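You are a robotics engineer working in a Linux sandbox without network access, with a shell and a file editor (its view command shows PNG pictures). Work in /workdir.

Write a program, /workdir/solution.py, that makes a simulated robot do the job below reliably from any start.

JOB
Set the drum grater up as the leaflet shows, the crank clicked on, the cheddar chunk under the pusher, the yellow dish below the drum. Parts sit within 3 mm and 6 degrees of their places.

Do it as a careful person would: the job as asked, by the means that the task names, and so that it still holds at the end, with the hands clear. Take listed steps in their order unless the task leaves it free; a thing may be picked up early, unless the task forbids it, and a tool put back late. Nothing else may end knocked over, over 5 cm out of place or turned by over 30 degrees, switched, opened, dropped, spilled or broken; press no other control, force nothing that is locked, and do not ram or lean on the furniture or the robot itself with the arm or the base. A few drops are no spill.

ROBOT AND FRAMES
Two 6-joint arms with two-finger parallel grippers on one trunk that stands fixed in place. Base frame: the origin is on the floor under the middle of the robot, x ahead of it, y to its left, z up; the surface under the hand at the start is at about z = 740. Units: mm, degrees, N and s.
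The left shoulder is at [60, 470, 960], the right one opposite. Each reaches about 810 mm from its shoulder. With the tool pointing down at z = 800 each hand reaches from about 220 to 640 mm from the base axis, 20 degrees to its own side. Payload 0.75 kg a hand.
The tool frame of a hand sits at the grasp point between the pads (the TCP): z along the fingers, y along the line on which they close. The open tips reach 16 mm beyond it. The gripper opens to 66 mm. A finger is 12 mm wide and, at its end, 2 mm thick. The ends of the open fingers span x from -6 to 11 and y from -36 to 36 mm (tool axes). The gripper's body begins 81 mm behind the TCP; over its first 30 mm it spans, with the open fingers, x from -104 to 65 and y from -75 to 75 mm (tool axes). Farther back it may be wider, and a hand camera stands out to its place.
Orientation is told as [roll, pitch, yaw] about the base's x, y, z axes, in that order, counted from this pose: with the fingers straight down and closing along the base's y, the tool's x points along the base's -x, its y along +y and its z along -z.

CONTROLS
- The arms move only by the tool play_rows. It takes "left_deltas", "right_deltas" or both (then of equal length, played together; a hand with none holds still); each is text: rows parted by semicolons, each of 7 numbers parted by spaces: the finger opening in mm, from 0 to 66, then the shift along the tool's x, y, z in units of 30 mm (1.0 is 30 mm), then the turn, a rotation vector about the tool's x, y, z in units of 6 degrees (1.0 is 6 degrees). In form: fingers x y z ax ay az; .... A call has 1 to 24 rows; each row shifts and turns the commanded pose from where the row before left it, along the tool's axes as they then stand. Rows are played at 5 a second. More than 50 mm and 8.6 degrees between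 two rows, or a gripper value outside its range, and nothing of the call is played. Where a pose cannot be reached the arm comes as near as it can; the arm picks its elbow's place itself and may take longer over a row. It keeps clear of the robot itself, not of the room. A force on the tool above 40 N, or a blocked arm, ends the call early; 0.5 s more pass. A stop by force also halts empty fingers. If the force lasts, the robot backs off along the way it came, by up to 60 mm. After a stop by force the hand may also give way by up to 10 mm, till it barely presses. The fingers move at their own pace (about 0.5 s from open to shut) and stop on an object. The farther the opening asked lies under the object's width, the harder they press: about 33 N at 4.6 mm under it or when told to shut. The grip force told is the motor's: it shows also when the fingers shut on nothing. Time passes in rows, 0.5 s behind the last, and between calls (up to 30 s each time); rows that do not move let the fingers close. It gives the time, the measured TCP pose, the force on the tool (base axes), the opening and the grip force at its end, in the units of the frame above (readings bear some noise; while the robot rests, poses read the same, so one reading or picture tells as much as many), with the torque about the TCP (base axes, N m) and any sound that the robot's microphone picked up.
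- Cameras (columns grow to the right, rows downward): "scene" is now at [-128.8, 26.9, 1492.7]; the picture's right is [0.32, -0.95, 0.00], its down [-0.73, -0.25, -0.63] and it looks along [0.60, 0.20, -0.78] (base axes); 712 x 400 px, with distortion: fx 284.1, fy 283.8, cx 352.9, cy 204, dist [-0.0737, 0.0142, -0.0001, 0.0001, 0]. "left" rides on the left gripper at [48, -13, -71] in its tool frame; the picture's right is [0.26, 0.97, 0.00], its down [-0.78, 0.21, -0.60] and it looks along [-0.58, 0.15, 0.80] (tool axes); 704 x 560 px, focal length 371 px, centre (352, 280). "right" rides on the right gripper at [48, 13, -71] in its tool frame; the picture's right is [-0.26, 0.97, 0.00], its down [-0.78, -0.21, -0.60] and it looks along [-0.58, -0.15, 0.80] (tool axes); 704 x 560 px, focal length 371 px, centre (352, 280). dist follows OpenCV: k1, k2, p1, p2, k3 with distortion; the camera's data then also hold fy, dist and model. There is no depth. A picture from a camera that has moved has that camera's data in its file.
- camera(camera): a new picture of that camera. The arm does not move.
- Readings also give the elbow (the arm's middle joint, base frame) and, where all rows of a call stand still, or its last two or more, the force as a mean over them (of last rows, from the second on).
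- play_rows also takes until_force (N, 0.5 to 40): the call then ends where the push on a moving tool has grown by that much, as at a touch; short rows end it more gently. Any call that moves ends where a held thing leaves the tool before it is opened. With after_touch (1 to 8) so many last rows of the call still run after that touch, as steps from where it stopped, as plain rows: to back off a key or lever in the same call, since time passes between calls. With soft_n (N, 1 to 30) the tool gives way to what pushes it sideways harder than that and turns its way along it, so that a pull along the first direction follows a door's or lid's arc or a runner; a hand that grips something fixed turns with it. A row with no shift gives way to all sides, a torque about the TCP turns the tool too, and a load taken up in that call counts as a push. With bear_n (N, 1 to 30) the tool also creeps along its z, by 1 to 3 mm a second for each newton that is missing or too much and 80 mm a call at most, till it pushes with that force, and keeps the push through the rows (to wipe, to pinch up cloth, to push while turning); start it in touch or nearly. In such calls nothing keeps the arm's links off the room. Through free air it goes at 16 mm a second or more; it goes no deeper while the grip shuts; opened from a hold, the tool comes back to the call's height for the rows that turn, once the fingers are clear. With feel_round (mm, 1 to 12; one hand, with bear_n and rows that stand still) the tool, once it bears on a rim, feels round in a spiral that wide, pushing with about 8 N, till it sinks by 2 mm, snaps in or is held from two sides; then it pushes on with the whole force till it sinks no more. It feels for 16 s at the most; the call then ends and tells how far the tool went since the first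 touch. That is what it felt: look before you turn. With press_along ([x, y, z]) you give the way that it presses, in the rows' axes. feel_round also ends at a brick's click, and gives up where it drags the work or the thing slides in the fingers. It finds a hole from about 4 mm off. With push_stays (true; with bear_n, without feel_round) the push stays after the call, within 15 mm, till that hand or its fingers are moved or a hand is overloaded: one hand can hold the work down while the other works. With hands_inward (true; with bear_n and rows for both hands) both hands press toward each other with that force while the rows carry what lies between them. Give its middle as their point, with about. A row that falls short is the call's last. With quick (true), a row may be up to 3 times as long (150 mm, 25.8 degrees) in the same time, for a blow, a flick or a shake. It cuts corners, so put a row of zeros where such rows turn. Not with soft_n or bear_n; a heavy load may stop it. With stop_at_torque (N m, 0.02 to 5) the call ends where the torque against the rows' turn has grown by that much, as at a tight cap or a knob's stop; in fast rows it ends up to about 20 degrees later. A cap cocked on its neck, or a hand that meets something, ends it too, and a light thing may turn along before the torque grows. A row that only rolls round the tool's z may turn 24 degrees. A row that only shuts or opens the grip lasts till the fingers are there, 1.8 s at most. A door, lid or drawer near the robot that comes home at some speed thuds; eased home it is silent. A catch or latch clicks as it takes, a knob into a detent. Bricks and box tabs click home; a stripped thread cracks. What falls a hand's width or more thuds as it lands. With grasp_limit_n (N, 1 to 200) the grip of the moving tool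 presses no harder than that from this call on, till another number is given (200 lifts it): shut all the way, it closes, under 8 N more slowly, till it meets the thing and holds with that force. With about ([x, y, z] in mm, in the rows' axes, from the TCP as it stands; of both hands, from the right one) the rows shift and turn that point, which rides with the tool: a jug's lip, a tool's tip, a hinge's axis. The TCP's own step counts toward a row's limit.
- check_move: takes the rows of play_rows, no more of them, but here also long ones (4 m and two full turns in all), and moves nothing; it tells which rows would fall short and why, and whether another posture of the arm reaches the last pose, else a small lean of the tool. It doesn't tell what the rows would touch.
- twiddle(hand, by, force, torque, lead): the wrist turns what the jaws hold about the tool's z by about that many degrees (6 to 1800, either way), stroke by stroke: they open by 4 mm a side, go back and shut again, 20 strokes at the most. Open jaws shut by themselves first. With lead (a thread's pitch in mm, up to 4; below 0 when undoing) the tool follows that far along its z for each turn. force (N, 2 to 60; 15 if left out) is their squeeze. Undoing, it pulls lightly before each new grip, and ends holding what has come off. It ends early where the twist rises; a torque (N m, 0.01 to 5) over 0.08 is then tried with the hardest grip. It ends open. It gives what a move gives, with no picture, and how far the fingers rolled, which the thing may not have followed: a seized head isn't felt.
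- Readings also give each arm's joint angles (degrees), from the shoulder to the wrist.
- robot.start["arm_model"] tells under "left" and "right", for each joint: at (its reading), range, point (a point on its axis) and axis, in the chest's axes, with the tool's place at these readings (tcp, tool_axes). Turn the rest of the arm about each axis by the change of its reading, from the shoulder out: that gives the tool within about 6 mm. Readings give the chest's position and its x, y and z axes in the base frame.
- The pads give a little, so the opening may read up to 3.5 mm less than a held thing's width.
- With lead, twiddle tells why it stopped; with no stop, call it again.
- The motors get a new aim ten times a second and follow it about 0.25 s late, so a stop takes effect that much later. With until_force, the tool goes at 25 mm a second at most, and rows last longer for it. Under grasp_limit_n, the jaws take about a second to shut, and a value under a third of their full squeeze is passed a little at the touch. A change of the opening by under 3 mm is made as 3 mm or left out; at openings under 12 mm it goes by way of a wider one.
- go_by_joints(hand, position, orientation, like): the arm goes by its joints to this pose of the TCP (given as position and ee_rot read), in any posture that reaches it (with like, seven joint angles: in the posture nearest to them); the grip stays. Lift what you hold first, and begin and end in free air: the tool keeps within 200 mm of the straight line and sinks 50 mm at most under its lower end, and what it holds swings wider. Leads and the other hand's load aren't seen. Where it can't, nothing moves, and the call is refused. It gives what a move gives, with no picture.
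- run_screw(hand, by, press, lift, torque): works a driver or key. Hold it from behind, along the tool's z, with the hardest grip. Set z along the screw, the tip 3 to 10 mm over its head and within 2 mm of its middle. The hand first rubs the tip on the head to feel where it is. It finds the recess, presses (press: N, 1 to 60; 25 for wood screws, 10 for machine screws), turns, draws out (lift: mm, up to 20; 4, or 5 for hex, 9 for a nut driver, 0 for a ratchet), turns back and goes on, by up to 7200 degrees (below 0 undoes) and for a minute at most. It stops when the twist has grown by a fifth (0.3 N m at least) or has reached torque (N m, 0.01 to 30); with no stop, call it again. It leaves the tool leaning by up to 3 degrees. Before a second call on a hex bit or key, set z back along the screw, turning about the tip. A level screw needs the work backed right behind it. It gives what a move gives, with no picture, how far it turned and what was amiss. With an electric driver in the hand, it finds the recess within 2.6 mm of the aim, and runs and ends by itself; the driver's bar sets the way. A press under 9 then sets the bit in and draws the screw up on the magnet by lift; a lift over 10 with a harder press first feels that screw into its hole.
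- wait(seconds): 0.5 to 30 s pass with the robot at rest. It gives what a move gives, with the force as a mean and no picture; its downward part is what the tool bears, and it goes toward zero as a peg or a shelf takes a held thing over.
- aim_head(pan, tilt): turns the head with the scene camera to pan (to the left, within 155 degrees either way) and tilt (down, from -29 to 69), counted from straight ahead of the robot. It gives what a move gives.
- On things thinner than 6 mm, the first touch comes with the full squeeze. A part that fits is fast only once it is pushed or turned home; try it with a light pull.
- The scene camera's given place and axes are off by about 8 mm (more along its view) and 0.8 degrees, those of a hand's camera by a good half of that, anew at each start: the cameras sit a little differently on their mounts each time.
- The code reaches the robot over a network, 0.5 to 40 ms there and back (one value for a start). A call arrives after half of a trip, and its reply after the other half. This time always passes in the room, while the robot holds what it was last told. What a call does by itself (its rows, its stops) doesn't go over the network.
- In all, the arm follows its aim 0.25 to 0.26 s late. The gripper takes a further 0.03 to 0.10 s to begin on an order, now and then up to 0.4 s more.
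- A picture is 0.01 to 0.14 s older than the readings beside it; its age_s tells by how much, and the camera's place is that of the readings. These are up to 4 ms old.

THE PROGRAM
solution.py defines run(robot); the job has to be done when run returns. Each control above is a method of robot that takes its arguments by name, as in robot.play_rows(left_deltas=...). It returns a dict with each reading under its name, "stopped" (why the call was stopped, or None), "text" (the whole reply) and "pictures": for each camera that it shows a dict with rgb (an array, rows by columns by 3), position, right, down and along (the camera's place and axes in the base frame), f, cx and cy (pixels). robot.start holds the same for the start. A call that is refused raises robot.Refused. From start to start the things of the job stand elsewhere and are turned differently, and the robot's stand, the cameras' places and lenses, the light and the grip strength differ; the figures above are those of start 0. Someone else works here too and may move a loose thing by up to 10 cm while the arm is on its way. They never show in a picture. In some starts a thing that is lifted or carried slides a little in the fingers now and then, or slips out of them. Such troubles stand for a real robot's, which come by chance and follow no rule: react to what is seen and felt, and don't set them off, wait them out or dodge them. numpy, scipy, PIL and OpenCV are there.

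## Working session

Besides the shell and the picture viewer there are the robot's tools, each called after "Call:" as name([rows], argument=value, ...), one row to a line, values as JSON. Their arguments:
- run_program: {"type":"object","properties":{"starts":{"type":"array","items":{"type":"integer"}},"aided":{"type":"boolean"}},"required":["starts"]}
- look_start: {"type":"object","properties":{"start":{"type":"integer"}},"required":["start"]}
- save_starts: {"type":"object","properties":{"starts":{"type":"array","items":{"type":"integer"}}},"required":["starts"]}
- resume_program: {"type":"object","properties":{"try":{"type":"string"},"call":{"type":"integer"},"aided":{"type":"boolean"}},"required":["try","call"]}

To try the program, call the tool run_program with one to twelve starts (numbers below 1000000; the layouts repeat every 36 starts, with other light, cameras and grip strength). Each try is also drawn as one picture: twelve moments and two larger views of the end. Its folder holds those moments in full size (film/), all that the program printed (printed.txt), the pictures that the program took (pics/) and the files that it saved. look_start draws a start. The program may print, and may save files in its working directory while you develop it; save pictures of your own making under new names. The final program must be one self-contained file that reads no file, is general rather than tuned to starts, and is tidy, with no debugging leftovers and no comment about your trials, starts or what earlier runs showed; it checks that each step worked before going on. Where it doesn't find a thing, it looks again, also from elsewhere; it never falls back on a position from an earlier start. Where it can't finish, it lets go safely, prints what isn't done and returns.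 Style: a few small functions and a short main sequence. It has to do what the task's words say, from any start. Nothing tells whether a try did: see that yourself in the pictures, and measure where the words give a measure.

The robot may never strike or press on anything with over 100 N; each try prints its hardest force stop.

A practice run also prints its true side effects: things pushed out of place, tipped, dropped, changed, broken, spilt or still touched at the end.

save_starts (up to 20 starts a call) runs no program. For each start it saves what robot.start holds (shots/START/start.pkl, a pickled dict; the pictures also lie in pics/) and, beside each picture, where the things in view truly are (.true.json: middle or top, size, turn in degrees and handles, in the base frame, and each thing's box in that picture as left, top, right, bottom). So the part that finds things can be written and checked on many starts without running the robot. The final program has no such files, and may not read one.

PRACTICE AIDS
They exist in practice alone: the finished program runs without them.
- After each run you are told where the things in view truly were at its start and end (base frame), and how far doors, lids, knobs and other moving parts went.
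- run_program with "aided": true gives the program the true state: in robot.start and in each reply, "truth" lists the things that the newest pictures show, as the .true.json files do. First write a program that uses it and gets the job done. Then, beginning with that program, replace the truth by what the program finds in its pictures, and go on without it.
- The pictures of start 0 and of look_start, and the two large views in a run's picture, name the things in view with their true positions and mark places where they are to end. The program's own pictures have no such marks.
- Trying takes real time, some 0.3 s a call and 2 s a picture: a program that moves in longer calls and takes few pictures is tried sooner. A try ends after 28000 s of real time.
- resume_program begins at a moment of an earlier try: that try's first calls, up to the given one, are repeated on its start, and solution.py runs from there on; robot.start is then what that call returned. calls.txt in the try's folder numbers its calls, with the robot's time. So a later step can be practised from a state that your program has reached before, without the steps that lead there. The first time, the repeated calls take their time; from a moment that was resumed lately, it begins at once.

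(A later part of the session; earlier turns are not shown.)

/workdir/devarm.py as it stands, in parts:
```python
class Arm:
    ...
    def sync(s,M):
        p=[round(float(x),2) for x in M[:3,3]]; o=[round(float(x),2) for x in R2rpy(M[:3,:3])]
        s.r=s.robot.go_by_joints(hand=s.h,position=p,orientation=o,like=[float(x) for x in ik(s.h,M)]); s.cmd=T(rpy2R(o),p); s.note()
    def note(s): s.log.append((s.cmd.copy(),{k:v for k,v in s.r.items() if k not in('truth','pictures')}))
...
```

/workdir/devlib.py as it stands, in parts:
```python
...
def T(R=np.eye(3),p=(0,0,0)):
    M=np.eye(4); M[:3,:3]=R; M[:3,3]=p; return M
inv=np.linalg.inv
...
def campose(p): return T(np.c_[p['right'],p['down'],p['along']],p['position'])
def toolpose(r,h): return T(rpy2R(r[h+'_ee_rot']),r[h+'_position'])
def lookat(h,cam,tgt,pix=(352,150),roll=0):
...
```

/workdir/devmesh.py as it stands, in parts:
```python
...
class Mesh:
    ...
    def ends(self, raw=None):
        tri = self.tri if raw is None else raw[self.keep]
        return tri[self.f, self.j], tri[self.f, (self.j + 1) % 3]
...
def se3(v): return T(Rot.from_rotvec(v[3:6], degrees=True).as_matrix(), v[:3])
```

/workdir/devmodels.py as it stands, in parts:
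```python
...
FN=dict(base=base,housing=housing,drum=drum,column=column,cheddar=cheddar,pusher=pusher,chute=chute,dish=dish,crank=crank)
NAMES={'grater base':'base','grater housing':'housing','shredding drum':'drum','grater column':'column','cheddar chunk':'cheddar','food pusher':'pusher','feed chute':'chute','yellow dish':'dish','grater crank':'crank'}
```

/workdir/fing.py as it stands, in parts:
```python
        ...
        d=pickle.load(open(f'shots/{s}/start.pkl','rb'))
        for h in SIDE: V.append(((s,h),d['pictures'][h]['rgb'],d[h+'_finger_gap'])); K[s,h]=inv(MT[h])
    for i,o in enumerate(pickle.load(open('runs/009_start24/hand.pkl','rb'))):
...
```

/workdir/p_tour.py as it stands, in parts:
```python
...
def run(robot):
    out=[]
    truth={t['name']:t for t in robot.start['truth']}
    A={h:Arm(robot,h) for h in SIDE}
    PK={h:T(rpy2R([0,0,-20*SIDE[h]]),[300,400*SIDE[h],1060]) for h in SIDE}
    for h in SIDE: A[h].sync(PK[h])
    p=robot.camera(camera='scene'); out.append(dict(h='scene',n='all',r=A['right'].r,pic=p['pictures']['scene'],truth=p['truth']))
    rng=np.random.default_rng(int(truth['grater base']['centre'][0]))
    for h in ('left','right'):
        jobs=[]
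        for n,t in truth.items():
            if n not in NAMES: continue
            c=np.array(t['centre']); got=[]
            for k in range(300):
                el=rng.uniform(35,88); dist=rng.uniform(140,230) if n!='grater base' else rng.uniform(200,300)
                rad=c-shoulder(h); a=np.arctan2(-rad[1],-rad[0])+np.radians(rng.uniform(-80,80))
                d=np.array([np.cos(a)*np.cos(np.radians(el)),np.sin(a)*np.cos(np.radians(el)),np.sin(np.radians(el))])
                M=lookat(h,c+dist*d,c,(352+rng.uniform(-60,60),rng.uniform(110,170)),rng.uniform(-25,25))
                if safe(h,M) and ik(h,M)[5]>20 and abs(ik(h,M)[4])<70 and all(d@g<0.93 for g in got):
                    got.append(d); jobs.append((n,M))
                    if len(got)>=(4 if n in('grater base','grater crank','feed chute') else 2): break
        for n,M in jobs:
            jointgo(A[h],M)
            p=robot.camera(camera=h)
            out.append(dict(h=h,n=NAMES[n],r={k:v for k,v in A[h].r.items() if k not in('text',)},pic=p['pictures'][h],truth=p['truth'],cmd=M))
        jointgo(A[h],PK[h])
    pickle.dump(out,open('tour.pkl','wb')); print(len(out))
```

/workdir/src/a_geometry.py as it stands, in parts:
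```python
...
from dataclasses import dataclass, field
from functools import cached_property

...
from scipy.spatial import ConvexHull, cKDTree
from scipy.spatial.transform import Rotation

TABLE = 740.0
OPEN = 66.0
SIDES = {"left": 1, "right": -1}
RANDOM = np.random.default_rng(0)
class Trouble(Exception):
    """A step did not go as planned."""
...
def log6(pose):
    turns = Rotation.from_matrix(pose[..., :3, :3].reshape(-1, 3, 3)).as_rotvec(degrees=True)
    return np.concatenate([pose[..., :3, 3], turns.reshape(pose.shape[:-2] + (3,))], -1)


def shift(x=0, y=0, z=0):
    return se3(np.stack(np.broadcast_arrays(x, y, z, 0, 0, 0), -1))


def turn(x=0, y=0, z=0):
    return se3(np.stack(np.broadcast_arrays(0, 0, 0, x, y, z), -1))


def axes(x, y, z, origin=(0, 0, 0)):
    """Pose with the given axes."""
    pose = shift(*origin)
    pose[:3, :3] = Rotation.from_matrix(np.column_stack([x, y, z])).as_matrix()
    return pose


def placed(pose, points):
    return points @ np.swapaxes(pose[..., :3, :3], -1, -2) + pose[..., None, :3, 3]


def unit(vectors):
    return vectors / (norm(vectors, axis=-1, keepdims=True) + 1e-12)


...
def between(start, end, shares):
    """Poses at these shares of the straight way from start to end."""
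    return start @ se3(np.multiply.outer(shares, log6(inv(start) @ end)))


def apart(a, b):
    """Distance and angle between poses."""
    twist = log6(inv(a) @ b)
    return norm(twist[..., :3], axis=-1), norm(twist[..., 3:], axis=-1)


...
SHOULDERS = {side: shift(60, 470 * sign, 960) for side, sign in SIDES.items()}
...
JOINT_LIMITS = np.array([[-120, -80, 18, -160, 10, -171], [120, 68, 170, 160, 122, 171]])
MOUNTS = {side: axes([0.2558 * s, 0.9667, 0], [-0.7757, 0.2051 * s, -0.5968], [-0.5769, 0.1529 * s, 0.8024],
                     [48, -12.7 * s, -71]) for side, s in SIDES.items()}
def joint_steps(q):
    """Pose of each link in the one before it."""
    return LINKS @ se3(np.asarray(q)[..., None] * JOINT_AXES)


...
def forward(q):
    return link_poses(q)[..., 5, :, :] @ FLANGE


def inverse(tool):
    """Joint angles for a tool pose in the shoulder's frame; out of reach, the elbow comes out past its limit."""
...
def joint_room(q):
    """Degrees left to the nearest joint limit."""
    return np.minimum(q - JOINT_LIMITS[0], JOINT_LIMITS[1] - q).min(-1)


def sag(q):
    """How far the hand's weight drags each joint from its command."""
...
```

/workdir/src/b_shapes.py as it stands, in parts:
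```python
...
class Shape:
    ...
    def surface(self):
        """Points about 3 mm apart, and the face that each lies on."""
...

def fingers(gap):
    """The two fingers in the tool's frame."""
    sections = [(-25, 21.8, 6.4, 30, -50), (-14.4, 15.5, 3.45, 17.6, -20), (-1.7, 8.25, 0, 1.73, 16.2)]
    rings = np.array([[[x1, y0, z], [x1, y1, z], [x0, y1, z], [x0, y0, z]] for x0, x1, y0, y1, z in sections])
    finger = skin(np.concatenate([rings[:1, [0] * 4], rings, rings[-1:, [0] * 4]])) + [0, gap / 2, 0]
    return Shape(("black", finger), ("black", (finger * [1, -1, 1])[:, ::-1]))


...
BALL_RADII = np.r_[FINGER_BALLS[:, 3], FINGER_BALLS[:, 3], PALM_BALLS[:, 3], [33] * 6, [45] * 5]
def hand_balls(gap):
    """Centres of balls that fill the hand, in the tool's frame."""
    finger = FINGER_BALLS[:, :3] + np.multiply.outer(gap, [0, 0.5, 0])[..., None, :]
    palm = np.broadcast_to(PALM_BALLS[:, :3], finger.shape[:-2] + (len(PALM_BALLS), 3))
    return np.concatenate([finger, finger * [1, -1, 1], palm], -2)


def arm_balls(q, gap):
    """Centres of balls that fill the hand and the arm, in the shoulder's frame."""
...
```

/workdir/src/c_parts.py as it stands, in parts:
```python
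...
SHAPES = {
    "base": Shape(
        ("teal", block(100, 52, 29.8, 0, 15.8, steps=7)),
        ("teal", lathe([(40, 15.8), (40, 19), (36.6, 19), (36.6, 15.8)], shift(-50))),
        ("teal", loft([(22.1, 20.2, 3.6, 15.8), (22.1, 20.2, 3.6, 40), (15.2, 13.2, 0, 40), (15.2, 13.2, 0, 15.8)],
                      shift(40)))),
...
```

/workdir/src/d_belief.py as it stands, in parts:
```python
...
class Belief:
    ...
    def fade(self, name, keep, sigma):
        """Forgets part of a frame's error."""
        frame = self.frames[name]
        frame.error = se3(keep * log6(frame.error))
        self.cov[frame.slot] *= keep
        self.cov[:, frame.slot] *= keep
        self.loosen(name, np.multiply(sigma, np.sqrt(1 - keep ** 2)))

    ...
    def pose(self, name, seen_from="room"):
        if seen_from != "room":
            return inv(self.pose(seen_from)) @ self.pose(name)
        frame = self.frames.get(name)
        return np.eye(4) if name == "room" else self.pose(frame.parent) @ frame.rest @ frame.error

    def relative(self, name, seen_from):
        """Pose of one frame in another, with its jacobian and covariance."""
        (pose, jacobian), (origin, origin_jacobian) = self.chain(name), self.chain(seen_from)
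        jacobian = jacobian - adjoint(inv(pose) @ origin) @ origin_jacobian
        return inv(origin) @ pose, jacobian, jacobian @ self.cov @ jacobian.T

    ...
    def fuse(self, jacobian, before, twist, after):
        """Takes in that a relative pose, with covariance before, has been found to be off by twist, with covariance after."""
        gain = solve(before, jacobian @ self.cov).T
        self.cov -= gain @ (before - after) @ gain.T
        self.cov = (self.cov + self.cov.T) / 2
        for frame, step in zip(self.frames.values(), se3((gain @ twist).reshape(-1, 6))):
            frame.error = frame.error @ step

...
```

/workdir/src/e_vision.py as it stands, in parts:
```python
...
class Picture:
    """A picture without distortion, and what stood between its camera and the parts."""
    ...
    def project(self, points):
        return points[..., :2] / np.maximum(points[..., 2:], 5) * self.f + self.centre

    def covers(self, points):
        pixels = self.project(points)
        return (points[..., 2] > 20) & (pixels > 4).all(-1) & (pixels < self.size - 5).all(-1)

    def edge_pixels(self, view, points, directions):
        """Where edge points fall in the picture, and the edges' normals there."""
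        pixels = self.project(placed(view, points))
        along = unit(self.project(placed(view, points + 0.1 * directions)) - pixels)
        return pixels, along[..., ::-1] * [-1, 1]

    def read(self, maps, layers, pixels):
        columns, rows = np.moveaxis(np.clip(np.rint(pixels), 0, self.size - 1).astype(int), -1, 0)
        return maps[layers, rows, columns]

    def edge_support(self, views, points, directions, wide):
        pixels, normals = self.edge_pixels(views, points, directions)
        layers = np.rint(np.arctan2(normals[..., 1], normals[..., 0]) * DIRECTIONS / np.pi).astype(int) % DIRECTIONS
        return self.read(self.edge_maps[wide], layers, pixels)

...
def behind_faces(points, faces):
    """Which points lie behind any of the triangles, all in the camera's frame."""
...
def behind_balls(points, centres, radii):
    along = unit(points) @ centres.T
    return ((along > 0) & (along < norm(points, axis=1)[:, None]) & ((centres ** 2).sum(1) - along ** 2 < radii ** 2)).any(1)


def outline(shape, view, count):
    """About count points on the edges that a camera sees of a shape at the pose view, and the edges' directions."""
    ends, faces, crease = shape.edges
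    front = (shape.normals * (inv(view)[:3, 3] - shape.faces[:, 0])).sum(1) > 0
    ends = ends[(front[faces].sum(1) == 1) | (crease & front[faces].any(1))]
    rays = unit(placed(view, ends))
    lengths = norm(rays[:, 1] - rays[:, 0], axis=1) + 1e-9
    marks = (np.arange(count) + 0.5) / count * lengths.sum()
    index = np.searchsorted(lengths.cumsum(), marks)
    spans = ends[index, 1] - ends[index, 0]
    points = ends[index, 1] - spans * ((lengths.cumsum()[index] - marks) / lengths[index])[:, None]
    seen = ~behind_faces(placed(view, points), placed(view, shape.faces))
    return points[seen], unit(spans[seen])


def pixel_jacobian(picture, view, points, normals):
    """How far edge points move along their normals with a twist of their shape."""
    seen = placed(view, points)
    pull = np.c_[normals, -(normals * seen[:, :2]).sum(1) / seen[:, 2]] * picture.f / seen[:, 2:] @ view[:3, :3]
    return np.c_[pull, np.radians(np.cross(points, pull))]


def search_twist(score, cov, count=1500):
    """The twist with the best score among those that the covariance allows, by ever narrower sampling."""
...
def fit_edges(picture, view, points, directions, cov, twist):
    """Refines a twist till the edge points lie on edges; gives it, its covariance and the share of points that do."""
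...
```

```bash
cd /workdir; python3 - <<'E'
s=open('src/b_shapes.py').read()
s=s.replace('''def fingers(gap):
    """The two fingers in the tool's frame."""
    sections = [(-25, 21.8, 6.4, 30, -50), (-14.4, 15.5, 3.45, 17.6, -20), (-1.7, 8.25, 0, 1.73, 16.2)]
    rings = np.array([[[x1, y0, z], [x1, y1, z], [x0, y1, z], [x0, y0, z]] for x0, x1, y0, y1, z in sections])
''','''def fingers(gap, margin=0.0):
    """The two fingers in the tool's frame."""
    sections = np.array([(-25, 22, 6.4, 36, -68), (-25, 21.8, 6.4, 30, -50), (-14.4, 15.5, 3.45, 17.6, -20),
                         (-1.7, 8.25, 0, 1.73, 16.2)]) + margin * np.array([-1, 1, -1, 1, 1])
    rings = np.array([[[x1, y0, z], [x1, y1, z], [x0, y1, z], [x0, y0, z]] for x0, x1, y0, y1, z in sections])
''')
open('src/b_shapes.py','w').write(s)
E
cat > src/f_world.py <<'E'
# ---------------------------------------------------------------------------------------------------------------- world

WOBBLE = np.array([0.35, 0.35, 0.35, 0.12, 0.12, 0.12])
MODEL_ERROR = np.diag(np.square([0.12, 0.12, 0.12, 0.2, 0.2, 0.2]))
ON_TABLE = np.array([1e3, 1e3, 0.2, 0.2, 0.2, 1e3])


class World(Belief):
    """The belief about the arms, the cameras and the parts, and how pictures correct it."""

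    def __init__(self):
        super().__init__()
        self.joints, self.gaps, self.parts = {}, {}, []
        self.put("scene camera", "room", np.eye(4), [5, 5, 9, 0.6, 0.6, 0.6])
        for side in SIDES:
            self.put(f"{side} 0", "room", SHOULDERS[side], [4, 4, 4, 0.4, 0.4, 0.4])
            for joint, sigma in enumerate((0.5, 0.6, 0.7, 2.7, 2.7, 2.7)):
                self.put(f"{side} {joint + 1}", f"{side} {joint}", np.eye(4), sigma * JOINT_AXES[joint])
            self.put(side, f"{side} 6", FLANGE, WOBBLE)
            self.put(f"{side} camera", side, MOUNTS[side], [3, 3, 5.5, 0.3, 0.3, 0.3])

    def set_arms(self, joints, gaps):
        for side, q in joints.items():
            travel = norm(q - self.joints.get(side, q))
            self.fade(side, np.exp(-travel / 12), WOBBLE)
            for joint, step in enumerate(joint_steps(q)):
                self.frames[f"{side} {joint + 1}"].rest = step
        self.joints, self.gaps = {**self.joints, **joints}, {**self.gaps, **gaps}

    def offsets(self, side):
        """True joint angles less their readings."""
        return (log6(np.array([self.frames[f"{side} {joint + 1}"].error for joint in range(6)])) * JOINT_AXES).sum(1)

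    def joints_for(self, side, tool):
        """What the joints read when the tool truly is at this pose."""
        return inverse(inv(self.pose(f"{side} 0")) @ tool @ inv(self.frames[side].error)) - self.offsets(side)

    def tool_at(self, side, q):
        return self.pose(f"{side} 0") @ forward(q + self.offsets(side)) @ self.frames[side].error

    def balls(self, side, q=None, gap=None):
        q, gap = self.joints[side] if q is None else q, self.gaps[side] if gap is None else gap
        return placed(self.pose(f"{side} 0"), arm_balls(q + self.offsets(side), gap))

    def held_by(self, side):
        return next((name for name in self.parts if self.frames[name].parent == side), None)

    def add_part(self, name, pose, sigma):
        self.put(name, "room", pose, sigma)
        self.parts = [part for part in SHAPES if part in self.parts or part == name]

    def unhidden(self, points, camera, but=None):
        """Which points, given in the camera's frame, neither an arm nor a part hides from it."""
        room = inv(self.pose(camera))
        faces = [placed(room @ self.pose(side), fingers(self.gaps[side], 1.5).faces) for side in SIDES]
        rays = unit(points)
        for name in self.parts:
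            shape, view = SHAPES[name], room @ self.pose(name)
            centre = placed(view, shape.centre[None])[0]
            if name not in (but, "chute") and (norm(np.cross(rays, centre), axis=1) < shape.radius).any():
                faces.append(placed(view, shape.faces))
        hidden = behind_faces(points, np.concatenate(faces))
        bulky = BALL_RADII > 12
        for side in SIDES:
            if not camera.startswith(side):
                hidden |= behind_balls(points, placed(room, self.balls(side)[bulky]), BALL_RADII[bulky] + 6)
        return ~hidden

    def edges_in(self, picture, name, view, count):
        """Points on those edges of a part that the picture should show if the part were at the pose view."""
        points, directions = outline(SHAPES[name], view, count)
        seen = placed(view, points)
        keep = picture.covers(seen) & self.unhidden(seen, picture.camera, name)
        return points[keep], directions[keep]

    def track(self, name, picture, least=0.4):
        """Fits a part to a picture and learns from a good fit; gives the fit's quality, or None if little of it shows."""
        view, jacobian, cov = self.relative(name, picture.camera)
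        cov, twist = cov + MODEL_ERROR, np.zeros(6)
        points, directions = self.edges_in(picture, name, view, 160)
        if len(points) < 30:
            return None
        pull = pixel_jacobian(picture, view, points, picture.edge_pixels(view, points, directions)[1])
        if np.mean((pull @ cov * pull).sum(1)) > 2 ** 2:
            twist = search_twist(lambda steps, wide: picture.edge_support(view @ steps, points, directions, wide).mean(1), cov)
        points, directions = self.edges_in(picture, name, view @ se3(twist), 400)
        if len(points) < 70:
            return None
        twist, after, quality = fit_edges(picture, view, points, directions, cov, twist)
        if quality >= least:
            self.fuse(jacobian, cov, twist, after)
        return quality

    def calibrate_mount(self, side, picture):
        """Learns where a hand's camera sits from the outline of the fingers."""
        view, jacobian, cov = self.relative(side, picture.camera)
        cov = cov + np.diag(np.square([0.5, 0.5, 0.5, 0.3, 0.3, 0.3]))
        points, directions = outline(fingers(self.gaps[side]), view, 700, creases=False)
        keep = (points[:, 2] > -42) & picture.covers(placed(view, points))
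        points, directions = points[keep], directions[keep]
        black = cv2.erode(picture.rgb.max(2), np.ones((9, 9)))[None] < 70

        def score(steps, wide):
            support = picture.edge_support(view @ steps, points[::3], directions[::3], wide)
            return (support * picture.read(black, 0, picture.project(placed(view @ steps, points[::3])))).mean(1)

        twist, after, quality = fit_edges(picture, view, points, directions, cov, search_twist(score, cov, 8000))
        if quality > 0.3:
            self.fuse(jacobian, cov, twist, after)
        return quality


E
python3 - <<'E'
s=open('/workdir/src/e_vision.py').read()
s=s.replace("def outline(shape, view, count):","def outline(shape, view, count, creases=True):").replace("(crease & front[faces].any(1))]","(creases & crease & front[faces].any(1))]")
open('/workdir/src/e_vision.py','w').write(s)
E
cat > lib.py <<'E'
import glob,time,pickle,json,sys,os
for _f in sorted(glob.glob('/workdir/src/[a-y]_*.py')): exec(compile(open(_f).read(),_f,'exec'))
np.set_printoptions(precision=2,suppress=True,linewidth=200)
NAMES={'grater base':'base','grater housing':'housing','shredding drum':'drum','grater column':'column','cheddar chunk':'cheddar','food pusher':'pusher','feed chute':'chute','yellow dish':'dish','grater crank':'crank'}
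def truthpose(t):
    n=NAMES[t['name']]; c=np.array(t['centre'])
    if n=='crank': return shift(*c)@turn(z=t['yaw'])@turn(x=t['tilt'])@shift(-33.5,0,-23)
    return shift(c[0],c[1],740)@turn(z=t['yaw'])
def rtool(r,h):
    M=shift(*r[h+'_position']); M[:3,:3]=Rotation.from_euler('xyz',r[h+'_ee_rot'],degrees=True).as_matrix()@np.diag([-1.,1,-1]); return M
def rq(r): return {h:inverse(inv(SHOULDERS[h])@rtool(r,h)) for h in SIDES},{h:r[h+'_finger_gap'] for h in SIDES}
def campose(p): return axes(p['right'],p['down'],p['along'],p['position'])
def draw(world,pic,names=None,sc=1,rot=False):
    im=cv2.resize(pic.rgb[...,::-1].copy(),None,fx=sc,fy=sc,interpolation=cv2.INTER_CUBIC)
    for n in names or world.parts:
        v=world.pose(n,pic.camera); p,d=world.edges_in(pic,n,v,250)
        for u in pic.project(placed(v,p)): cv2.circle(im,tuple(np.round(((u+.5)*sc-.5)*16).astype(int)),12,(255,0,255),-1,cv2.LINE_AA,4)
    return im[::-1,::-1].copy() if rot else im
E
cat > t.py <<'E'
from lib import *
for s in (24,15,12):
    tour=pickle.load(open(f'runs/008_start{s}/tour.pkl','rb'))
    w=World(); st=pickle.load(open(f'shots/{s}/start.pkl','rb')); w.set_arms(*rq(st))
    for h in SIDES:
        t=time.time(); print(h,w.calibrate_mount(h,Picture(h+' camera',st['pictures'][h],None,None)),log6(w.frames[h+' camera'].error),time.time()-t)
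    for t in tour[0]['truth']:
        if t['name'] in NAMES: w.add_part(NAMES[t['name']],truthpose(t),[3,3,.3,.3,.3,3])
    for o in tour:
        w.set_arms(*rq(o['r'])); cam=o['h']+' camera'; t=time.time()
        if o['h']=='scene': w.frames[cam].rest=campose(o['pic'])
        else: w.set_arms({o['h']:inverse(inv(SHOULDERS[o['h']])@campose(o['pic'])@inv(MOUNTS[o['h']]))},{})
        p=Picture(cam,o['pic'],None,None)
        Q={n:w.track(n,p) for n in w.parts}
        if s==24: print(o['h'],o['n'],' '.join(f'{n[:3]}{q:.2f}' for n,q in Q.items() if q is not None),round(time.time()-t,2))
    for t in tour[-1]['truth']+tour[0]['truth']:
        if t['name'] in NAMES and t in tour[0]['truth']: print(t['name'],log6(inv(truthpose(t))@w.pose(NAMES[t['name']])))
    for h in SIDES: print(w.offsets(h),log6(w.frames[h+' camera'].error),log6(w.frames[h+' 0'].error))
E
python3 t.py
```

```text
left 0.99362767 [ 4.52 -2.5   2.85  0.07  0.05 -0.1 ] 0.3029494285583496
right 0.996633 [ 1.83 -1.59 -5.93  0.13  0.04  0.16] 0.2357010841369629
scene all bas0.70 hou0.65 dis0.66 dru0.55 cra0.71 che0.74 pus0.60 col0.81 chu0.54 0.34
left base bas0.72 hou0.88 dru0.68 che0.70 col0.95 0.21
left base bas0.78 che0.71 pus0.83 col0.88 0.2
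left base bas0.93 cra0.87 che0.69 pus0.99 col0.86 0.21
left base bas0.64 che0.65 pus0.83 col0.88 0.05
left column pus0.91 col0.89 0.09
left column pus0.93 col0.82 0.03
left housing bas0.73 hou0.99 dru0.30 che0.78 0.12
left housing hou0.26 0.03
left drum bas0.64 hou0.22 dru0.72 cra0.69 pus0.88 col0.89 0.05
left drum bas0.63 dru0.78 che0.84 col0.85 chu0.71 0.06
left cheddar bas0.73 che0.62 pus0.95 col0.85 0.06
left cheddar bas0.85 che0.67 pus0.88 0.05
left chute bas0.56 cra0.85 che0.80 pus0.94 chu0.89 0.06
left chute bas0.62 cra0.86 pus0.86 chu0.81 0.05
left chute cra0.84 pus0.87 chu0.96 0.04
left chute cra0.86 pus0.90 chu0.79 0.04
left pusher pus0.89 col0.80 0.04
left pusher pus0.97 col0.87 0.04
left dish bas0.69 hou0.37 dis0.43 dru0.80 che0.95 0.05
left dish bas0.52 dis0.73 dru0.73 0.04
left crank bas0.78 cra0.92 pus0.93 0.04
left crank bas0.53 cra0.91 che0.86 pus0.79 col0.78 0.05
left crank cra0.96 pus0.86 0.04
left crank bas0.60 cra0.89 che0.92 pus0.90 col0.78 chu0.97 0.06
right base bas0.78 che0.75 col0.82 0.19
right base bas0.76 hou0.19 che0.91 col0.83 chu0.71 0.2
right base bas0.79 hou0.27 dru0.77 che0.95 0.06
right base bas0.79 dis0.82 dru0.81 cra0.81 che0.81 chu0.61 0.06
right column bas0.80 hou0.33 dis0.89 dru0.90 che0.81 pus0.86 col0.82 0.06
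right column bas0.97 pus1.00 col0.90 0.04
right chute bas0.75 dis0.87 dru0.78 chu0.88 0.04
right chute bas0.70 cra0.94 che0.76 chu0.85 0.05
right chute dis0.80 dru0.80 chu0.91 0.04
right pusher bas0.70 dis0.87 dru0.91 cra0.86 che0.89 pus0.89 col0.93 0.06
right pusher cra0.90 che1.00 pus0.93 col0.90 0.04
right crank dis0.89 dru0.84 cra0.93 chu0.69 0.04
right crank bas0.56 dis0.92 dru0.97 cra0.96 pus0.87 chu0.85 0.05
right crank bas0.69 hou0.22 dru0.85 cra0.97 che0.75 pus0.82 0.06
right crank bas0.63 hou0.29 dru0.82 cra0.91 che0.82 pus0.81 0.06
grater base [ 1.12 -0.93 -0.23 -0.04 -0.05  0.07]
grater column [-0.1  -1.83 -0.11  0.01 -0.29  0.45]
shredding drum [-0.35 -0.39 -0.04 -0.32  0.15  0.63]
cheddar chunk [ 0.69 -1.36  0.2  -0.13  0.36 -0.81]
feed chute [-1.18 -0.49 -0.06  0.07 -0.05  0.28]
food pusher [ 0.6  -1.8   0.05 -0.41 -0.55 -0.51]
yellow dish [ 0.    0.37  0.25 -0.13  0.22  0.35]
grater crank [ 0.76  1.74  0.1   0.47  0.2  -2.79]
grater base [ 1.12 -0.93 -0.23 -0.04 -0.05  0.07]
grater column [-0.1  -1.83 -0.11  0.01 -0.29  0.45]
grater housing [ 0.23  0.2  -0.07  0.09  0.17  0.1 ]
shredding drum [-0.35 -0.39 -0.04 -0.32  0.15  0.63]
cheddar chunk [ 0.69 -1.36  0.2  -0.13  0.36 -0.81]
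feed chute [-1.18 -0.49 -0.06  0.07 -0.05  0.28]
food pusher [ 0.6  -1.8   0.05 -0.41 -0.55 -0.51]
yellow dish [ 0.    0.37  0.25 -0.13  0.22  0.35]
grater crank [ 0.76  1.74  0.1   0.47  0.2  -2.79]
[-0.02 -0.08 -0.17 -0.42  2.25  1.95] [ 5.15 -2.13  2.2   0.18 -0.18 -0.2 ] [ 7.07  0.65 -0.81  0.01  0.23 -0.01]
[-0.56 -0.6   0.47  2.63  1.93  0.95] [ 1.64 -1.48 -6.16  0.31  0.16  0.23] [ 5.61 -3.37  2.64 -0.05  0.32 -0.36]
left 0.97302544 [-5.05 -1.21  3.04  0.05 -0.07  0.25] 0.28943490982055664
right 0.996633 [ 2.47 -3.71 -5.32  0.03 -0.   -0.08] 0.2404477596282959
grater base [ 0.06 -0.42 -0.51 -0.13  0.08 -0.38]
grater column [ 0.31 -0.37  0.37 -0.11 -0.28 -0.78]
grater housing [-0.02 -0.87 -0.15 -0.13 -0.16 -0.35]
shredding drum [-0.86 -0.42  0.4  -0.12  0.23 -0.65]
cheddar chunk [-0.38  0.17  0.14  0.18  0.04 -0.16]
feed chute [ 0.24 -0.23  0.1  -0.1  -0.15  0.05]
food pusher [ 0.73  0.24  0.08  0.38 -0.32  0.43]
yellow dish [-0.57 -0.35 -0.46  0.04  0.22 -1.84]
grater crank [-0.69  1.68 -0.04  0.88  0.16 -2.9 ]
grater base [ 0.06 -0.42 -0.51 -0.13  0.08 -0.38]
grater column [ 0.31 -0.37  0.37 -0.11 -0.28 -0.78]
grater housing [-0.02 -0.87 -0.15 -0.13 -0.16 -0.35]
shredding drum [-0.86 -0.42  0.4  -0.12  0.23 -0.65]
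cheddar chunk [-0.38  0.17  0.14  0.18  0.04 -0.16]
feed chute [ 0.24 -0.23  0.1  -0.1  -0.15  0.05]
food pusher [ 0.73  0.24  0.08  0.38 -0.32  0.43]
yellow dish [-0.57 -0.35 -0.46  0.04  0.22 -1.84]
grater crank [-0.69  1.68 -0.04  0.88  0.16 -2.9 ]
[-0.25 -0.13 -0.03  1.23  0.1   2.57] [-5.49 -0.8   2.94  0.18  0.16  0.42] [ 0.54 -0.39  1.98  0.3   0.32 -0.16]
[ 0.68 -0.29  0.08 -3.8  -1.45 -2.89] [ 3.1  -3.92 -5.68 -0.11 -0.16 -0.17] [-4.17  3.49  1.48 -0.12  0.46  0.43]
left 0.9734816 [ 3.24  1.77  9.98  0.    0.2  -0.1 ] 0.26714205741882324
right 0.98014754 [-1.28  3.76  7.93 -0.14 -0.03  0.08] 0.22253751754760742
grater base [ 0.01 -0.63 -0.23 -0.17  0.06 -0.22]
grater column [-0.08 -0.18  0.18  0.1  -0.03 -0.35]
shredding drum [ 0.33  0.14  0.18  0.26 -0.08  0.48]
cheddar chunk [-0.14  0.61 -0.04 -0.01  0.22  0.98]
feed chute [ 0.04 -0.57 -0.2   0.01 -0.03  0.16]
food pusher [-1.05  0.73  0.26  0.28  0.43  0.81]
yellow dish [ 2.23 -0.77 -0.17 -0.4   0.33  0.18]
grater crank [-0.32  0.16 -0.05  0.66  0.16  0.19]
grater base [ 0.01 -0.63 -0.23 -0.17  0.06 -0.22]
grater column [-0.08 -0.18  0.18  0.1  -0.03 -0.35]
grater housing [-0.4  -0.39  0.05  0.06  0.27  0.14]
shredding drum [ 0.33  0.14  0.18  0.26 -0.08  0.48]
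cheddar chunk [-0.14  0.61 -0.04 -0.01  0.22  0.98]
feed chute [ 0.04 -0.57 -0.2   0.01 -0.03  0.16]
food pusher [-1.05  0.73  0.26  0.28  0.43  0.81]
yellow dish [ 2.23 -0.77 -0.17 -0.4   0.33  0.18]
grater crank [-0.32  0.16 -0.05  0.66  0.16  0.19]
[ 0.15  0.22 -0.13 -0.69  2.83 -1.11] [ 3.14  2.08  9.55  0.15  0.26 -0.06] [ 8.54  0.61  1.06  0.09 -0.03  0.1 ]
[ 0.39 -0.26 -0.18 -2.15  1.15 -2.69] [-1.2   3.8   7.85 -0.21 -0.02  0.06] [ 2.41  0.34  0.83 -0.18  0.33  0.25]
```

```bash
cd /workdir; python3 - <<'E'
s=open('src/f_world.py').read()
a=s.index('    def unhidden'); b=s.index('    def edges_in')
s=s[:a]+'''    def unhidden(self, points, camera, but=None, eye=None):
        """Which points, given in the camera's frame, nothing hides from it; eye is its pose if that is to be another."""
        room = inv(self.pose(camera) if eye is None else eye)
        faces, hidden, bulky = [], np.zeros(len(points), bool), BALL_RADII > 12
        for side in SIDES:
            own = camera.startswith(side)
            faces.append(placed(self.pose(side, camera) if own else room @ self.pose(side), fingers(self.gaps[side], 1.5).faces))
            if not own:
                hidden |= behind_balls(points, placed(room, self.balls(side)[bulky]), BALL_RADII[bulky] + 6)
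        for name in self.parts:
            shape, view = SHAPES[name], room @ self.pose(name)
            in_line = norm(np.cross(unit(points), placed(view, shape.centre[None])), axis=1) < shape.radius
            if name not in (but, "chute") and in_line.any():
                faces.append(placed(view, shape.faces))
        return ~hidden & ~behind_faces(points, np.concatenate(faces))

'''+s[b:]
s=s.replace("self.joints, self.gaps, self.parts = {}, {}, []","self.joints, self.gaps, self.parts, self.fixtures = {}, {}, [], np.zeros((0, 3))")
open('src/f_world.py','w').write(s)
E
cat > src/h_plan.py <<'E'
# ------------------------------------------------------------------------------------------------------------- planning

STANDOFF = 55
BALL_ROOM = 1.2 * BALL_RADII + 1.5
STRAIN_ZONE = np.array([20, 20, 45, 90, 35, 30])


def other(side):
    return "right" if side == "left" else "left"


class Obstacles:
    """What an arm has to keep clear of."""

    def __init__(self, world, without=(), arm=None, moved=None):
        poses = {**{name: world.pose(name) for name in world.parts}, **(moved or {})}
        clouds = [placed(pose, SHAPES[name].surface[0]) for name, pose in poses.items() if name not in without]
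        self.tree = cKDTree(np.concatenate(clouds + [world.fixtures]), balanced_tree=False)
        self.arm = None if arm is None else world.balls(arm)

    def clearance(self, centres, radii, table=True):
        """Least free distance of each set of balls."""
        free = np.minimum(self.tree.query(centres, distance_upper_bound=75)[0], 100)
        if table:
            free = np.minimum(free, centres[..., 2] - TABLE)
        if self.arm is not None:
            gaps = cdist(centres.reshape(-1, 3), self.arm) - BALL_ROOM - 10
            free = np.minimum(free, gaps.min(1).reshape(free.shape))
        return (free - radii).min(-1)


def strain(q):
    """Cost of a posture, which grows toward the joint limits."""
    room = np.minimum(q - JOINT_LIMITS[0], JOINT_LIMITS[1] - q)
    return np.where(room.min(-1) < 6, np.inf, 3 * (np.maximum(1 - room / STRAIN_ZONE, 0) ** 2).sum(-1))


def spaced(corners, pace=1.0):
    """Postures along straight joint moves from corner to corner, a row apart, slower at both ends."""
    dense = np.concatenate([np.linspace(a, b, 12)[:-1] for a, b in zip(corners, corners[1:])] + [corners[-1:]])
    tools = forward(dense)
    travel, swing = apart(tools[:-1], tools[1:])
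    rows = np.r_[0, np.cumsum(np.max([travel / 30, swing / 6, np.abs(np.diff(dense, axis=0)).max(1) / 7], 0) / pace + 1e-6)]
    speeds = np.ones(int(rows[-1]) + 2)
    speeds[[0, -1]] = 0.5
    marks = speeds.cumsum() / speeds.sum() * rows[-1]
    return np.column_stack([np.interp(marks, rows, joint) for joint in dense.T])


def route(world, side, goal, gap):
    """Corners of a free way through joint space for an arm and what it holds."""
    start, load = world.joints[side], world.held_by(side)
    obstacles = Obstacles(world, [load], other(side))
    cargo = np.zeros((0, 3)) if load is None else placed(world.pose(load, side), SHAPES[load].surface[0][:80])
    radii = np.r_[BALL_ROOM, np.full(len(cargo), 5)]

    def free(q):
        return obstacles.clearance(np.concatenate([world.balls(side, q, gap), placed(world.tool_at(side, q), cargo)], -2), radii)

    def cost(corners):
        room = free(spaced(corners, 0.6))
        return np.inf if room.min() < least else len(room) + (np.maximum(25 - room, 0) ** 2).sum() / 30

    def raised(q, height):
        return np.clip(world.joints_for(side, shift(z=height) @ world.tool_at(side, q)), *(JOINT_LIMITS + [[5], [-5]]))

    least = min(0, free(np.array([start, goal])).min() - 1)
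    ways = [[start, goal]] + [[start, raised((start + goal) / 2, height), goal] for height in (50, 120)]
    ways += [[start, raised(start, up), raised(goal, down), goal] for up in (1, 60, 140) for down in (1, 60, 140)]
    for scatter in (10, 20, 35):
        costs = [cost(np.array(way)) for way in ways]
        if min(costs) < np.inf:
            return np.array(ways[np.argmin(costs)])
        ways = [[start, *(raised(q + RANDOM.normal(0, scatter, 6) * [1, 1, 1, 2, 1, 2], 60) for q in (start, goal)), goal]
                for _ in range(60)]
    raise Trouble(f"no free way for the {side} arm")


def viewpoint(world, side, points, distance, unlike=()):
    """A posture from which a hand's camera sees most of the points, across the lines of sight given in unlike."""
    count, target, camera = 4000, points.mean(0), f"{side} camera"
    bearing, roll = RANDOM.uniform(0, 360, (2, count))
    slant, reach = RANDOM.uniform(100, 170, count), distance * RANDOM.uniform(1, 1.8, count)
    eyes = shift(*target) @ turn(z=bearing) @ turn(y=slant) @ shift(z=-reach) @ turn(z=roll) @ turn(x=-19)
    q = world.joints_for(side, eyes @ world.pose(side, camera))
    costs = strain(q) / 3 + 2 * reach / distance + norm(q - world.joints[side], axis=1) / 150
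    costs += sum(2.5 * (unit(target - eyes[:, :3, 3]) @ sight) ** 2 for sight in unlike)
    order = np.argsort(costs)[:min(400, np.isfinite(costs).sum())]
    order = order[Obstacles(world, arm=other(side)).clearance(world.balls(side, q[order]), BALL_ROOM) > 15][:30]
    if not len(order):
        raise Trouble(f"no viewpoint for the {side} camera")
    shown = [world.unhidden(placed(inv(eyes[k]), points), camera, eye=eyes[k]).mean() for k in order]
    return q[order[np.argmin(costs[order] - 3 * np.array(shown) / (max(shown) + 1e-6))]]


@dataclass
class Grasp:
    """Tool poses in a part's frame, with the widths between the pads and a cost for each."""
    pose: np.ndarray
    width: np.ndarray
    cost: np.ndarray

    def __getitem__(self, index):
        return Grasp(self.pose[index], self.width[index], self.cost[index])

    @property
    def opening(self):
        return np.minimum(self.width + 16, OPEN)


@cache
def grasps_of(name):
    """All ways to come at a part's pinches that leave the open fingers clear of it."""
    angles, flips = (grid.ravel() for grid in np.meshgrid(np.arange(0, 360, 15), [0, 180]))
    grasps = Grasp(*map(np.concatenate, zip(*[
        (frame @ turn(y=angles) @ turn(z=flips) @ shift(-3, 0, tip - 16), np.full(len(angles), width), np.full(len(angles), cost))
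        for frame, width, tip, cost in PINCHES[name]])))
    tree = cKDTree(SHAPES[name].surface[0])
    balls = placed(grasps.pose @ shift(z=-np.arange(0, 50, 6))[:, None], hand_balls(grasps.opening))
    return grasps[(tree.query(balls)[0] - 1.1 * BALL_RADII[:balls.shape[-2]]).min((0, 2)) > 1.5]


def grasp_costs(world, side, obstacles, grasps, poses, lift):
    """Cost of each grasp on a part at each of the poses, where the hand can come at it and carry it off by lift."""
    tools = poses[:, None] @ grasps.pose
    costs = np.full(tools.shape[:2], np.inf)
    where = np.nonzero(tools[..., 2, 2] < 0.1)
    tools = tools[where]
    stations = np.array([tools, tools @ shift(z=-STANDOFF), shift(*lift) @ tools, tools @ shift(z=-15)])
    q = world.joints_for(side, stations)
    effort = strain(q).max(0) + np.where(np.abs(q - q[0]).max((0, 2)) > 40, np.inf, 0)
    fine = np.isfinite(effort)
    where, room = tuple(index[fine] for index in where), np.full(fine.sum(), 50.0)
    for posture in q[:, fine]:
        free = room > 0
        balls = world.balls(side, posture[free], grasps.opening[where[1][free]])[:, :-5]
        room[free] = np.minimum(room[free], obstacles.clearance(balls, BALL_ROOM[:-5]))
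    costs[where] = np.where(room > 0, effort[fine] + np.maximum(1 - room / 12, 0) ** 2, np.inf)
    return costs


E
sed -i 's/from functools import cached_property/from functools import cache, cached_property/; s/^from scipy.spatial.transform import Rotation/from scipy.spatial.distance import cdist\nfrom scipy.spatial.transform import Rotation/' src/a_geometry.py
cat >> src/c_parts.py <<'E'
def box_pinches(x, y, heights, tip=10, cost=0.0):
    """Pinches across both widths of a box: the pads' frame, the width, how far the tips reach beyond, and a cost."""
    return [(shift(z=z) @ turn(z=angle), width, tip, cost) for z in heights for angle, width in ((90, x), (0, y))]


PINCHES = {
    "base": box_pinches(44.3, 40.3, [31]),
    "column": box_pinches(30, 26, [18, 37.5, 57], 12),
    "housing": box_pinches(49.7, 41.6, [96], 7)[:1] + box_pinches(49.7, 41.6, [93], 9)[1:] + box_pinches(41.7, 38, [10], 8, 1),
    "drum": [(shift(z=z) @ turn(z=angle), 55.6, 9, cost) for z, cost in ((8, 1), (25, 0.3), (36, 0), (50, 0), (70, 0))
             for angle in range(0, 180, 15)],
    "crank": [(shift(z=15) @ turn(z=90), 24.2, 6, 0), (shift(z=12), 24.2, 8, 0), (shift(34, 0, 4.5) @ turn(x=90), 9, 6, 0),
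              (shift(34, 0, 6), 18.2, 4, 0)],
    "cheddar": box_pinches(38, 30, [9, 21, 33], 9),
    "chute": box_pinches(48.9, 40.9, [30, 46], 12),
    "pusher": box_pinches(52, 44, [61], 7) + box_pinches(40.4, 32.1, [22, 42], 10, 0.3),
    "dish": [(turn(z=angle) @ shift(0, 39.9, 33) @ turn(x=-12.8), 2, 9, 0) for angle in range(0, 360, 20)],
}


E
cat > src/i_rig.py <<'E'
# ------------------------------------------------------------------------------------------------------------------ rig

FRICTION = np.array([0.26, 0.72, 0.42, 0.13, 0.12, 0.38])
PARK = {side: np.array([-15 * sign, -5, 95, 0, 85, 0]) for side, sign in SIDES.items()}


class Arm:
    """Writes postures as rows whose commands lead each joint by its sag and friction."""

    def __init__(self, q):
        self.opening = OPEN
        self.rest_at(q)

    def rest_at(self, q):
        self.goal, self.lead, self.aim = q, np.zeros(6), forward(q + sag(q))

    def row(self, q, relax=False):
        self.lead = np.zeros(6) if relax else np.clip(self.lead + (q - self.goal) / 0.1, -1, 1)
        aim = forward(q + sag(q) + FRICTION * self.lead)
        step = log6(inv(self.aim) @ aim) / [30, 30, 30, 6, 6, 6]
        self.goal, self.aim = q, aim
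        return " ".join(f"{value:.5f}" for value in (self.opening, *step))


class Rig:
    """The robot's controls, kept in step with the world."""

    def __init__(self, robot):
        self.robot, self.world = robot, World()
        self.read(robot.start)
        self.arms = {side: Arm(self.world.joints[side]) for side in SIDES}

    def read(self, reply):
        joints = {}
        for side in SIDES:
            roll, pitch, yaw = reply[f"{side}_ee_rot"]
            tool = shift(*reply[f"{side}_position"]) @ turn(z=yaw) @ turn(y=pitch) @ turn(x=roll) @ turn(y=180)
            joints[side] = inverse(inv(SHOULDERS[side]) @ tool)
        self.world.set_arms(joints, {side: reply[f"{side}_finger_gap"] for side in SIDES})
        self.reply = reply

    def picture(self, camera, shot=None):
        shot = shot or self.robot.camera(camera=camera)["pictures"][camera]
        eye = axes(shot["right"], shot["down"], shot["along"], shot["position"])
        if camera in SIDES:
            self.world.set_arms({camera: inverse(inv(SHOULDERS[camera]) @ eye @ inv(MOUNTS[camera]))}, {})
        else:
            self.world.frames["scene camera"].rest = eye
        return Picture(f"{camera} camera", shot, self.world.joints, self.world.gaps)

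    def play(self, rows, **options):
        """Plays rows for one or both arms; gives the reason if they were cut short."""
        for first in range(0, len(next(iter(rows.values()))), 24):
            texts = {f"{side}_deltas": ";".join(lines[first:first + 24]) for side, lines in rows.items()}
            self.read(self.robot.play_rows(**texts, **options))
            if self.reply["stopped"]:
                for side in rows:
                    self.arms[side].rest_at(self.world.joints[side])
                break
        return self.reply["stopped"]

    def follow(self, side, path, free=True):
        """Goes along the postures and stops; in free air, what the arm then falls short is made up by the next move."""
        arm = self.arms[side]
        stopped = self.play({side: [arm.row(q) for q in (*path, path[-1], path[-1])] + [arm.row(path[-1], relax=True)]})
        if stopped:
            raise Trouble(f"the {side} arm was stopped: {stopped}")
        if free:
            arm.rest_at(self.world.joints[side])

    def travel(self, side, goal):
        gap = self.world.gaps[side] if self.world.held_by(side) else max(self.world.gaps[side], self.arms[side].opening)
        self.follow(side, spaced(route(self.world, side, goal, gap)))

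    def line(self, side, tool, step):
        """Postures on the straight way from where an arm is told to be to a tool pose."""
        start = self.world.tool_at(side, self.arms[side].goal)
        distance, angle = apart(start, tool)
        count = int(max(distance, 3 * angle) / step) + 1
        path = self.world.joints_for(side, between(start, tool, np.arange(1, count + 1) / count))
        if joint_room(path).min() < min(-3, joint_room(self.arms[side].goal) - 1):
            raise Trouble(f"the {side} arm cannot reach")
        return path

    def slide(self, side, tool, step=10, free=True):
        self.follow(side, self.line(side, tool, step), free)

    def settle(self, side, tool, within=0.7, tries=5):
        """Slides to a tool pose and corrects till the readings are that near."""
        for _ in range(tries):
            distance, angle = apart(self.world.pose(side), tool)
            if max(distance, angle) < within:
                return
            self.slide(side, tool)

    def grip(self, side, opening, **options):
        arm = self.arms[side]
        arm.opening = opening
        self.play({side: [arm.row(arm.goal) for _ in range(2)]}, **options)


E
cat > t.py <<'E'
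from lib import *
w=World(); w.set_arms(PARK,{h:66 for h in SIDES})
print(w.pose('left'))
for n in SHAPES: print(n,len(grasps_of(n).width))
# survey poses
rng=np.random.default_rng(1)
G=np.stack(np.meshgrid(np.arange(270,720,30),np.arange(-320,440,30),[765]),-1).reshape(-1,3).astype(float)
wt=np.where((G[:,0]<640)&(G[:,1]<340),1,.4)
pic=Picture('left camera',dict(rgb=np.zeros((560,704,3),np.uint8),f=370.8,cx=352,cy=280),None,None)
res={}
for h,sg in SIDES.items():
    Q=rng.uniform([-75 if sg>0 else -15,-30,30,-70,25,-165],[15 if sg>0 else 75,45,130,70,115,165],(60000,6))
    B=w.balls(h,Q); ok=((B[...,2]-BALL_RADII).min(1)>925)&((B[...,0]+BALL_RADII).max(1)<610)&((sg*B[...,1]-BALL_RADII).min(1)>-130)
    Q=Q[ok]; E=w.tool_at(h,Q)@MOUNTS[h]; ok=(E[:,2,2]<-.6)&(E[:,2,3]<1150); Q,E=Q[ok][:2500],E[ok][:2500]
    F=placed(inv(MOUNTS[h]),fingers(66,4).faces); V=[];Dr=[]
    for e in E:
        P=placed(inv(e),G); u=pic.project(P); v=(P[:,2]>50)&(u>25).all(1)&(u<pic.size-25).all(1)&~behind_faces(P,F)
        d=unit(G-e[:3,3]); V.append(v*np.minimum(1,400/norm(P,axis=1))**1.5*(d[:,2]<-.45)); Dr.append(d)
    res[h]=(Q,np.array(V),np.array(Dr),E); print(h,len(Q))
pickle.dump((res,G,wt),open('sv.pkl','wb'))
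E
python3 t.py; cat > t2.py <<'E'
from lib import *
res,G,wt=pickle.load(open('sv.pkl','rb'))
sel=[(h,0) for h in ('left',)*3+('right',)*3]
def val(Vs,Ds):
    s=-np.sort(-Vs,axis=-2); m=(Vs[...,None]*Ds).sum(-3)/(Vs.sum(-2)[...,None]+1e-6)
    return ((s[...,0,:]*1+s[...,1,:]*1+s[...,2,:]*.5+1.5*np.sqrt(np.maximum(1-(m**2).sum(-1),0))*s[...,1,:])**.5*wt).sum(-1)
for it in range(4):
    for k in range(6):
        h=sel[k][0]; Q,V,Dr,E=res[h]; o=[x for i,x in enumerate(sel) if i!=k]
        Vs=np.concatenate([np.broadcast_to(np.array([res[a][1][i] for a,i in o]),(len(Q),5,len(G))),V[:,None]],1).astype(np.float32)
        Ds=np.concatenate([np.broadcast_to(np.array([res[a][2][i] for a,i in o],np.float32),(len(Q),5,len(G),3)),Dr[:,None].astype(np.float32)],1)
        v=val(Vs,Ds); sel[k]=(h,v.argmax())
    print(v.max())
for h,i in sel: print(h,res[h][0][i].round(),res[h][3][i][:3,3].round(),res[h][3][i][:3,2])
C=sum((res[h][1][i]>.4)*1 for h,i in sel).reshape(26,15); print(C.T[::-1,::-1])
E
python3 t2.py
```

```text
[[  -0.96    0.26    0.08  399.09]
 [   0.26    0.97   -0.02  379.14]
 [  -0.09    0.     -1.   1064.85]
 [   0.      0.      0.      1.  ]]
base 18
housing 92
dish 216
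drum 2645
crank 112
cheddar 288
pusher 242
column 288
chute 192
left 2500
right 2500
537.050342106819
550.9568954706192
555.5647179126739
555.5647179126739
left [   7.   -4.  111.  -34.   47. -148.] [ 492.  478. 1092.] [-0.1  -0.43 -0.9 ]
left [-42.  25.  75.   2.  36. 124.] [ 524.  119. 1072.] [-0.05 -0.68 -0.73]
left [-46. -22. 129.  13.  65.  29.] [ 232.  354. 1046.] [ 0.46 -0.51 -0.73]
right [ 32.  -0.  94.   0.  88. -54.] [ 344. -332. 1111.] [ 0.18  0.55 -0.82]
right [  2.  -0. 120.  69.  48.  95.] [ 467. -361. 1071.] [-0.08  0.49 -0.87]
right [  53.   34.   56.  -15.   51. -140.] [ 486.  -13. 1103.] [-0.06  0.34 -0.94]
[[1 1 2 2 3 3 2 2 3 3 3 2 2 2 2 3 3 4 3 2 2 2 3 3 3 1]
 [2 3 3 3 3 3 2 3 3 3 3 3 3 4 5 4 4 4 4 3 2 2 3 3 3 3]
 [2 3 3 3 3 3 3 3 3 4 4 4 5 6 5 5 4 4 4 3 2 2 3 3 2 2]
 [3 3 3 3 3 3 3 4 4 4 5 5 6 6 6 5 5 4 4 3 2 2 2 2 2 2]
 [3 3 3 3 3 3 3 4 4 4 4 6 6 6 4 5 5 4 3 3 2 2 2 2 2 2]
 [2 3 3 3 3 4 3 4 4 4 5 5 5 5 4 4 5 5 4 3 2 2 3 2 2 2]
 [2 3 3 3 3 4 3 4 3 4 4 4 5 5 5 4 5 5 5 4 2 2 3 3 2 2]
 [3 3 3 3 2 3 3 5 4 4 4 4 4 4 4 5 5 5 5 5 3 3 3 3 3 3]
 [2 3 2 2 2 3 3 4 4 4 4 4 4 4 4 5 4 4 4 5 3 3 3 3 3 3]
 [1 2 2 2 3 3 3 4 4 4 4 4 4 4 4 5 5 4 4 4 4 3 3 3 3 3]
 [1 1 2 2 3 3 3 4 4 4 4 4 4 4 3 4 4 3 4 4 4 3 3 3 3 3]
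 [1 1 2 2 3 3 3 4 5 4 4 4 4 3 3 4 4 4 4 4 4 3 3 3 3 3]
 [1 1 1 2 3 3 3 4 5 4 4 4 3 3 4 4 4 4 4 4 4 3 3 3 3 3]
 [1 1 1 2 3 3 3 4 5 4 4 4 3 3 4 4 4 4 4 3 4 4 3 3 3 2]
 [1 1 1 1 3 3 3 2 4 4 3 2 2 2 4 4 3 2 2 2 3 4 3 3 3 2]]
```

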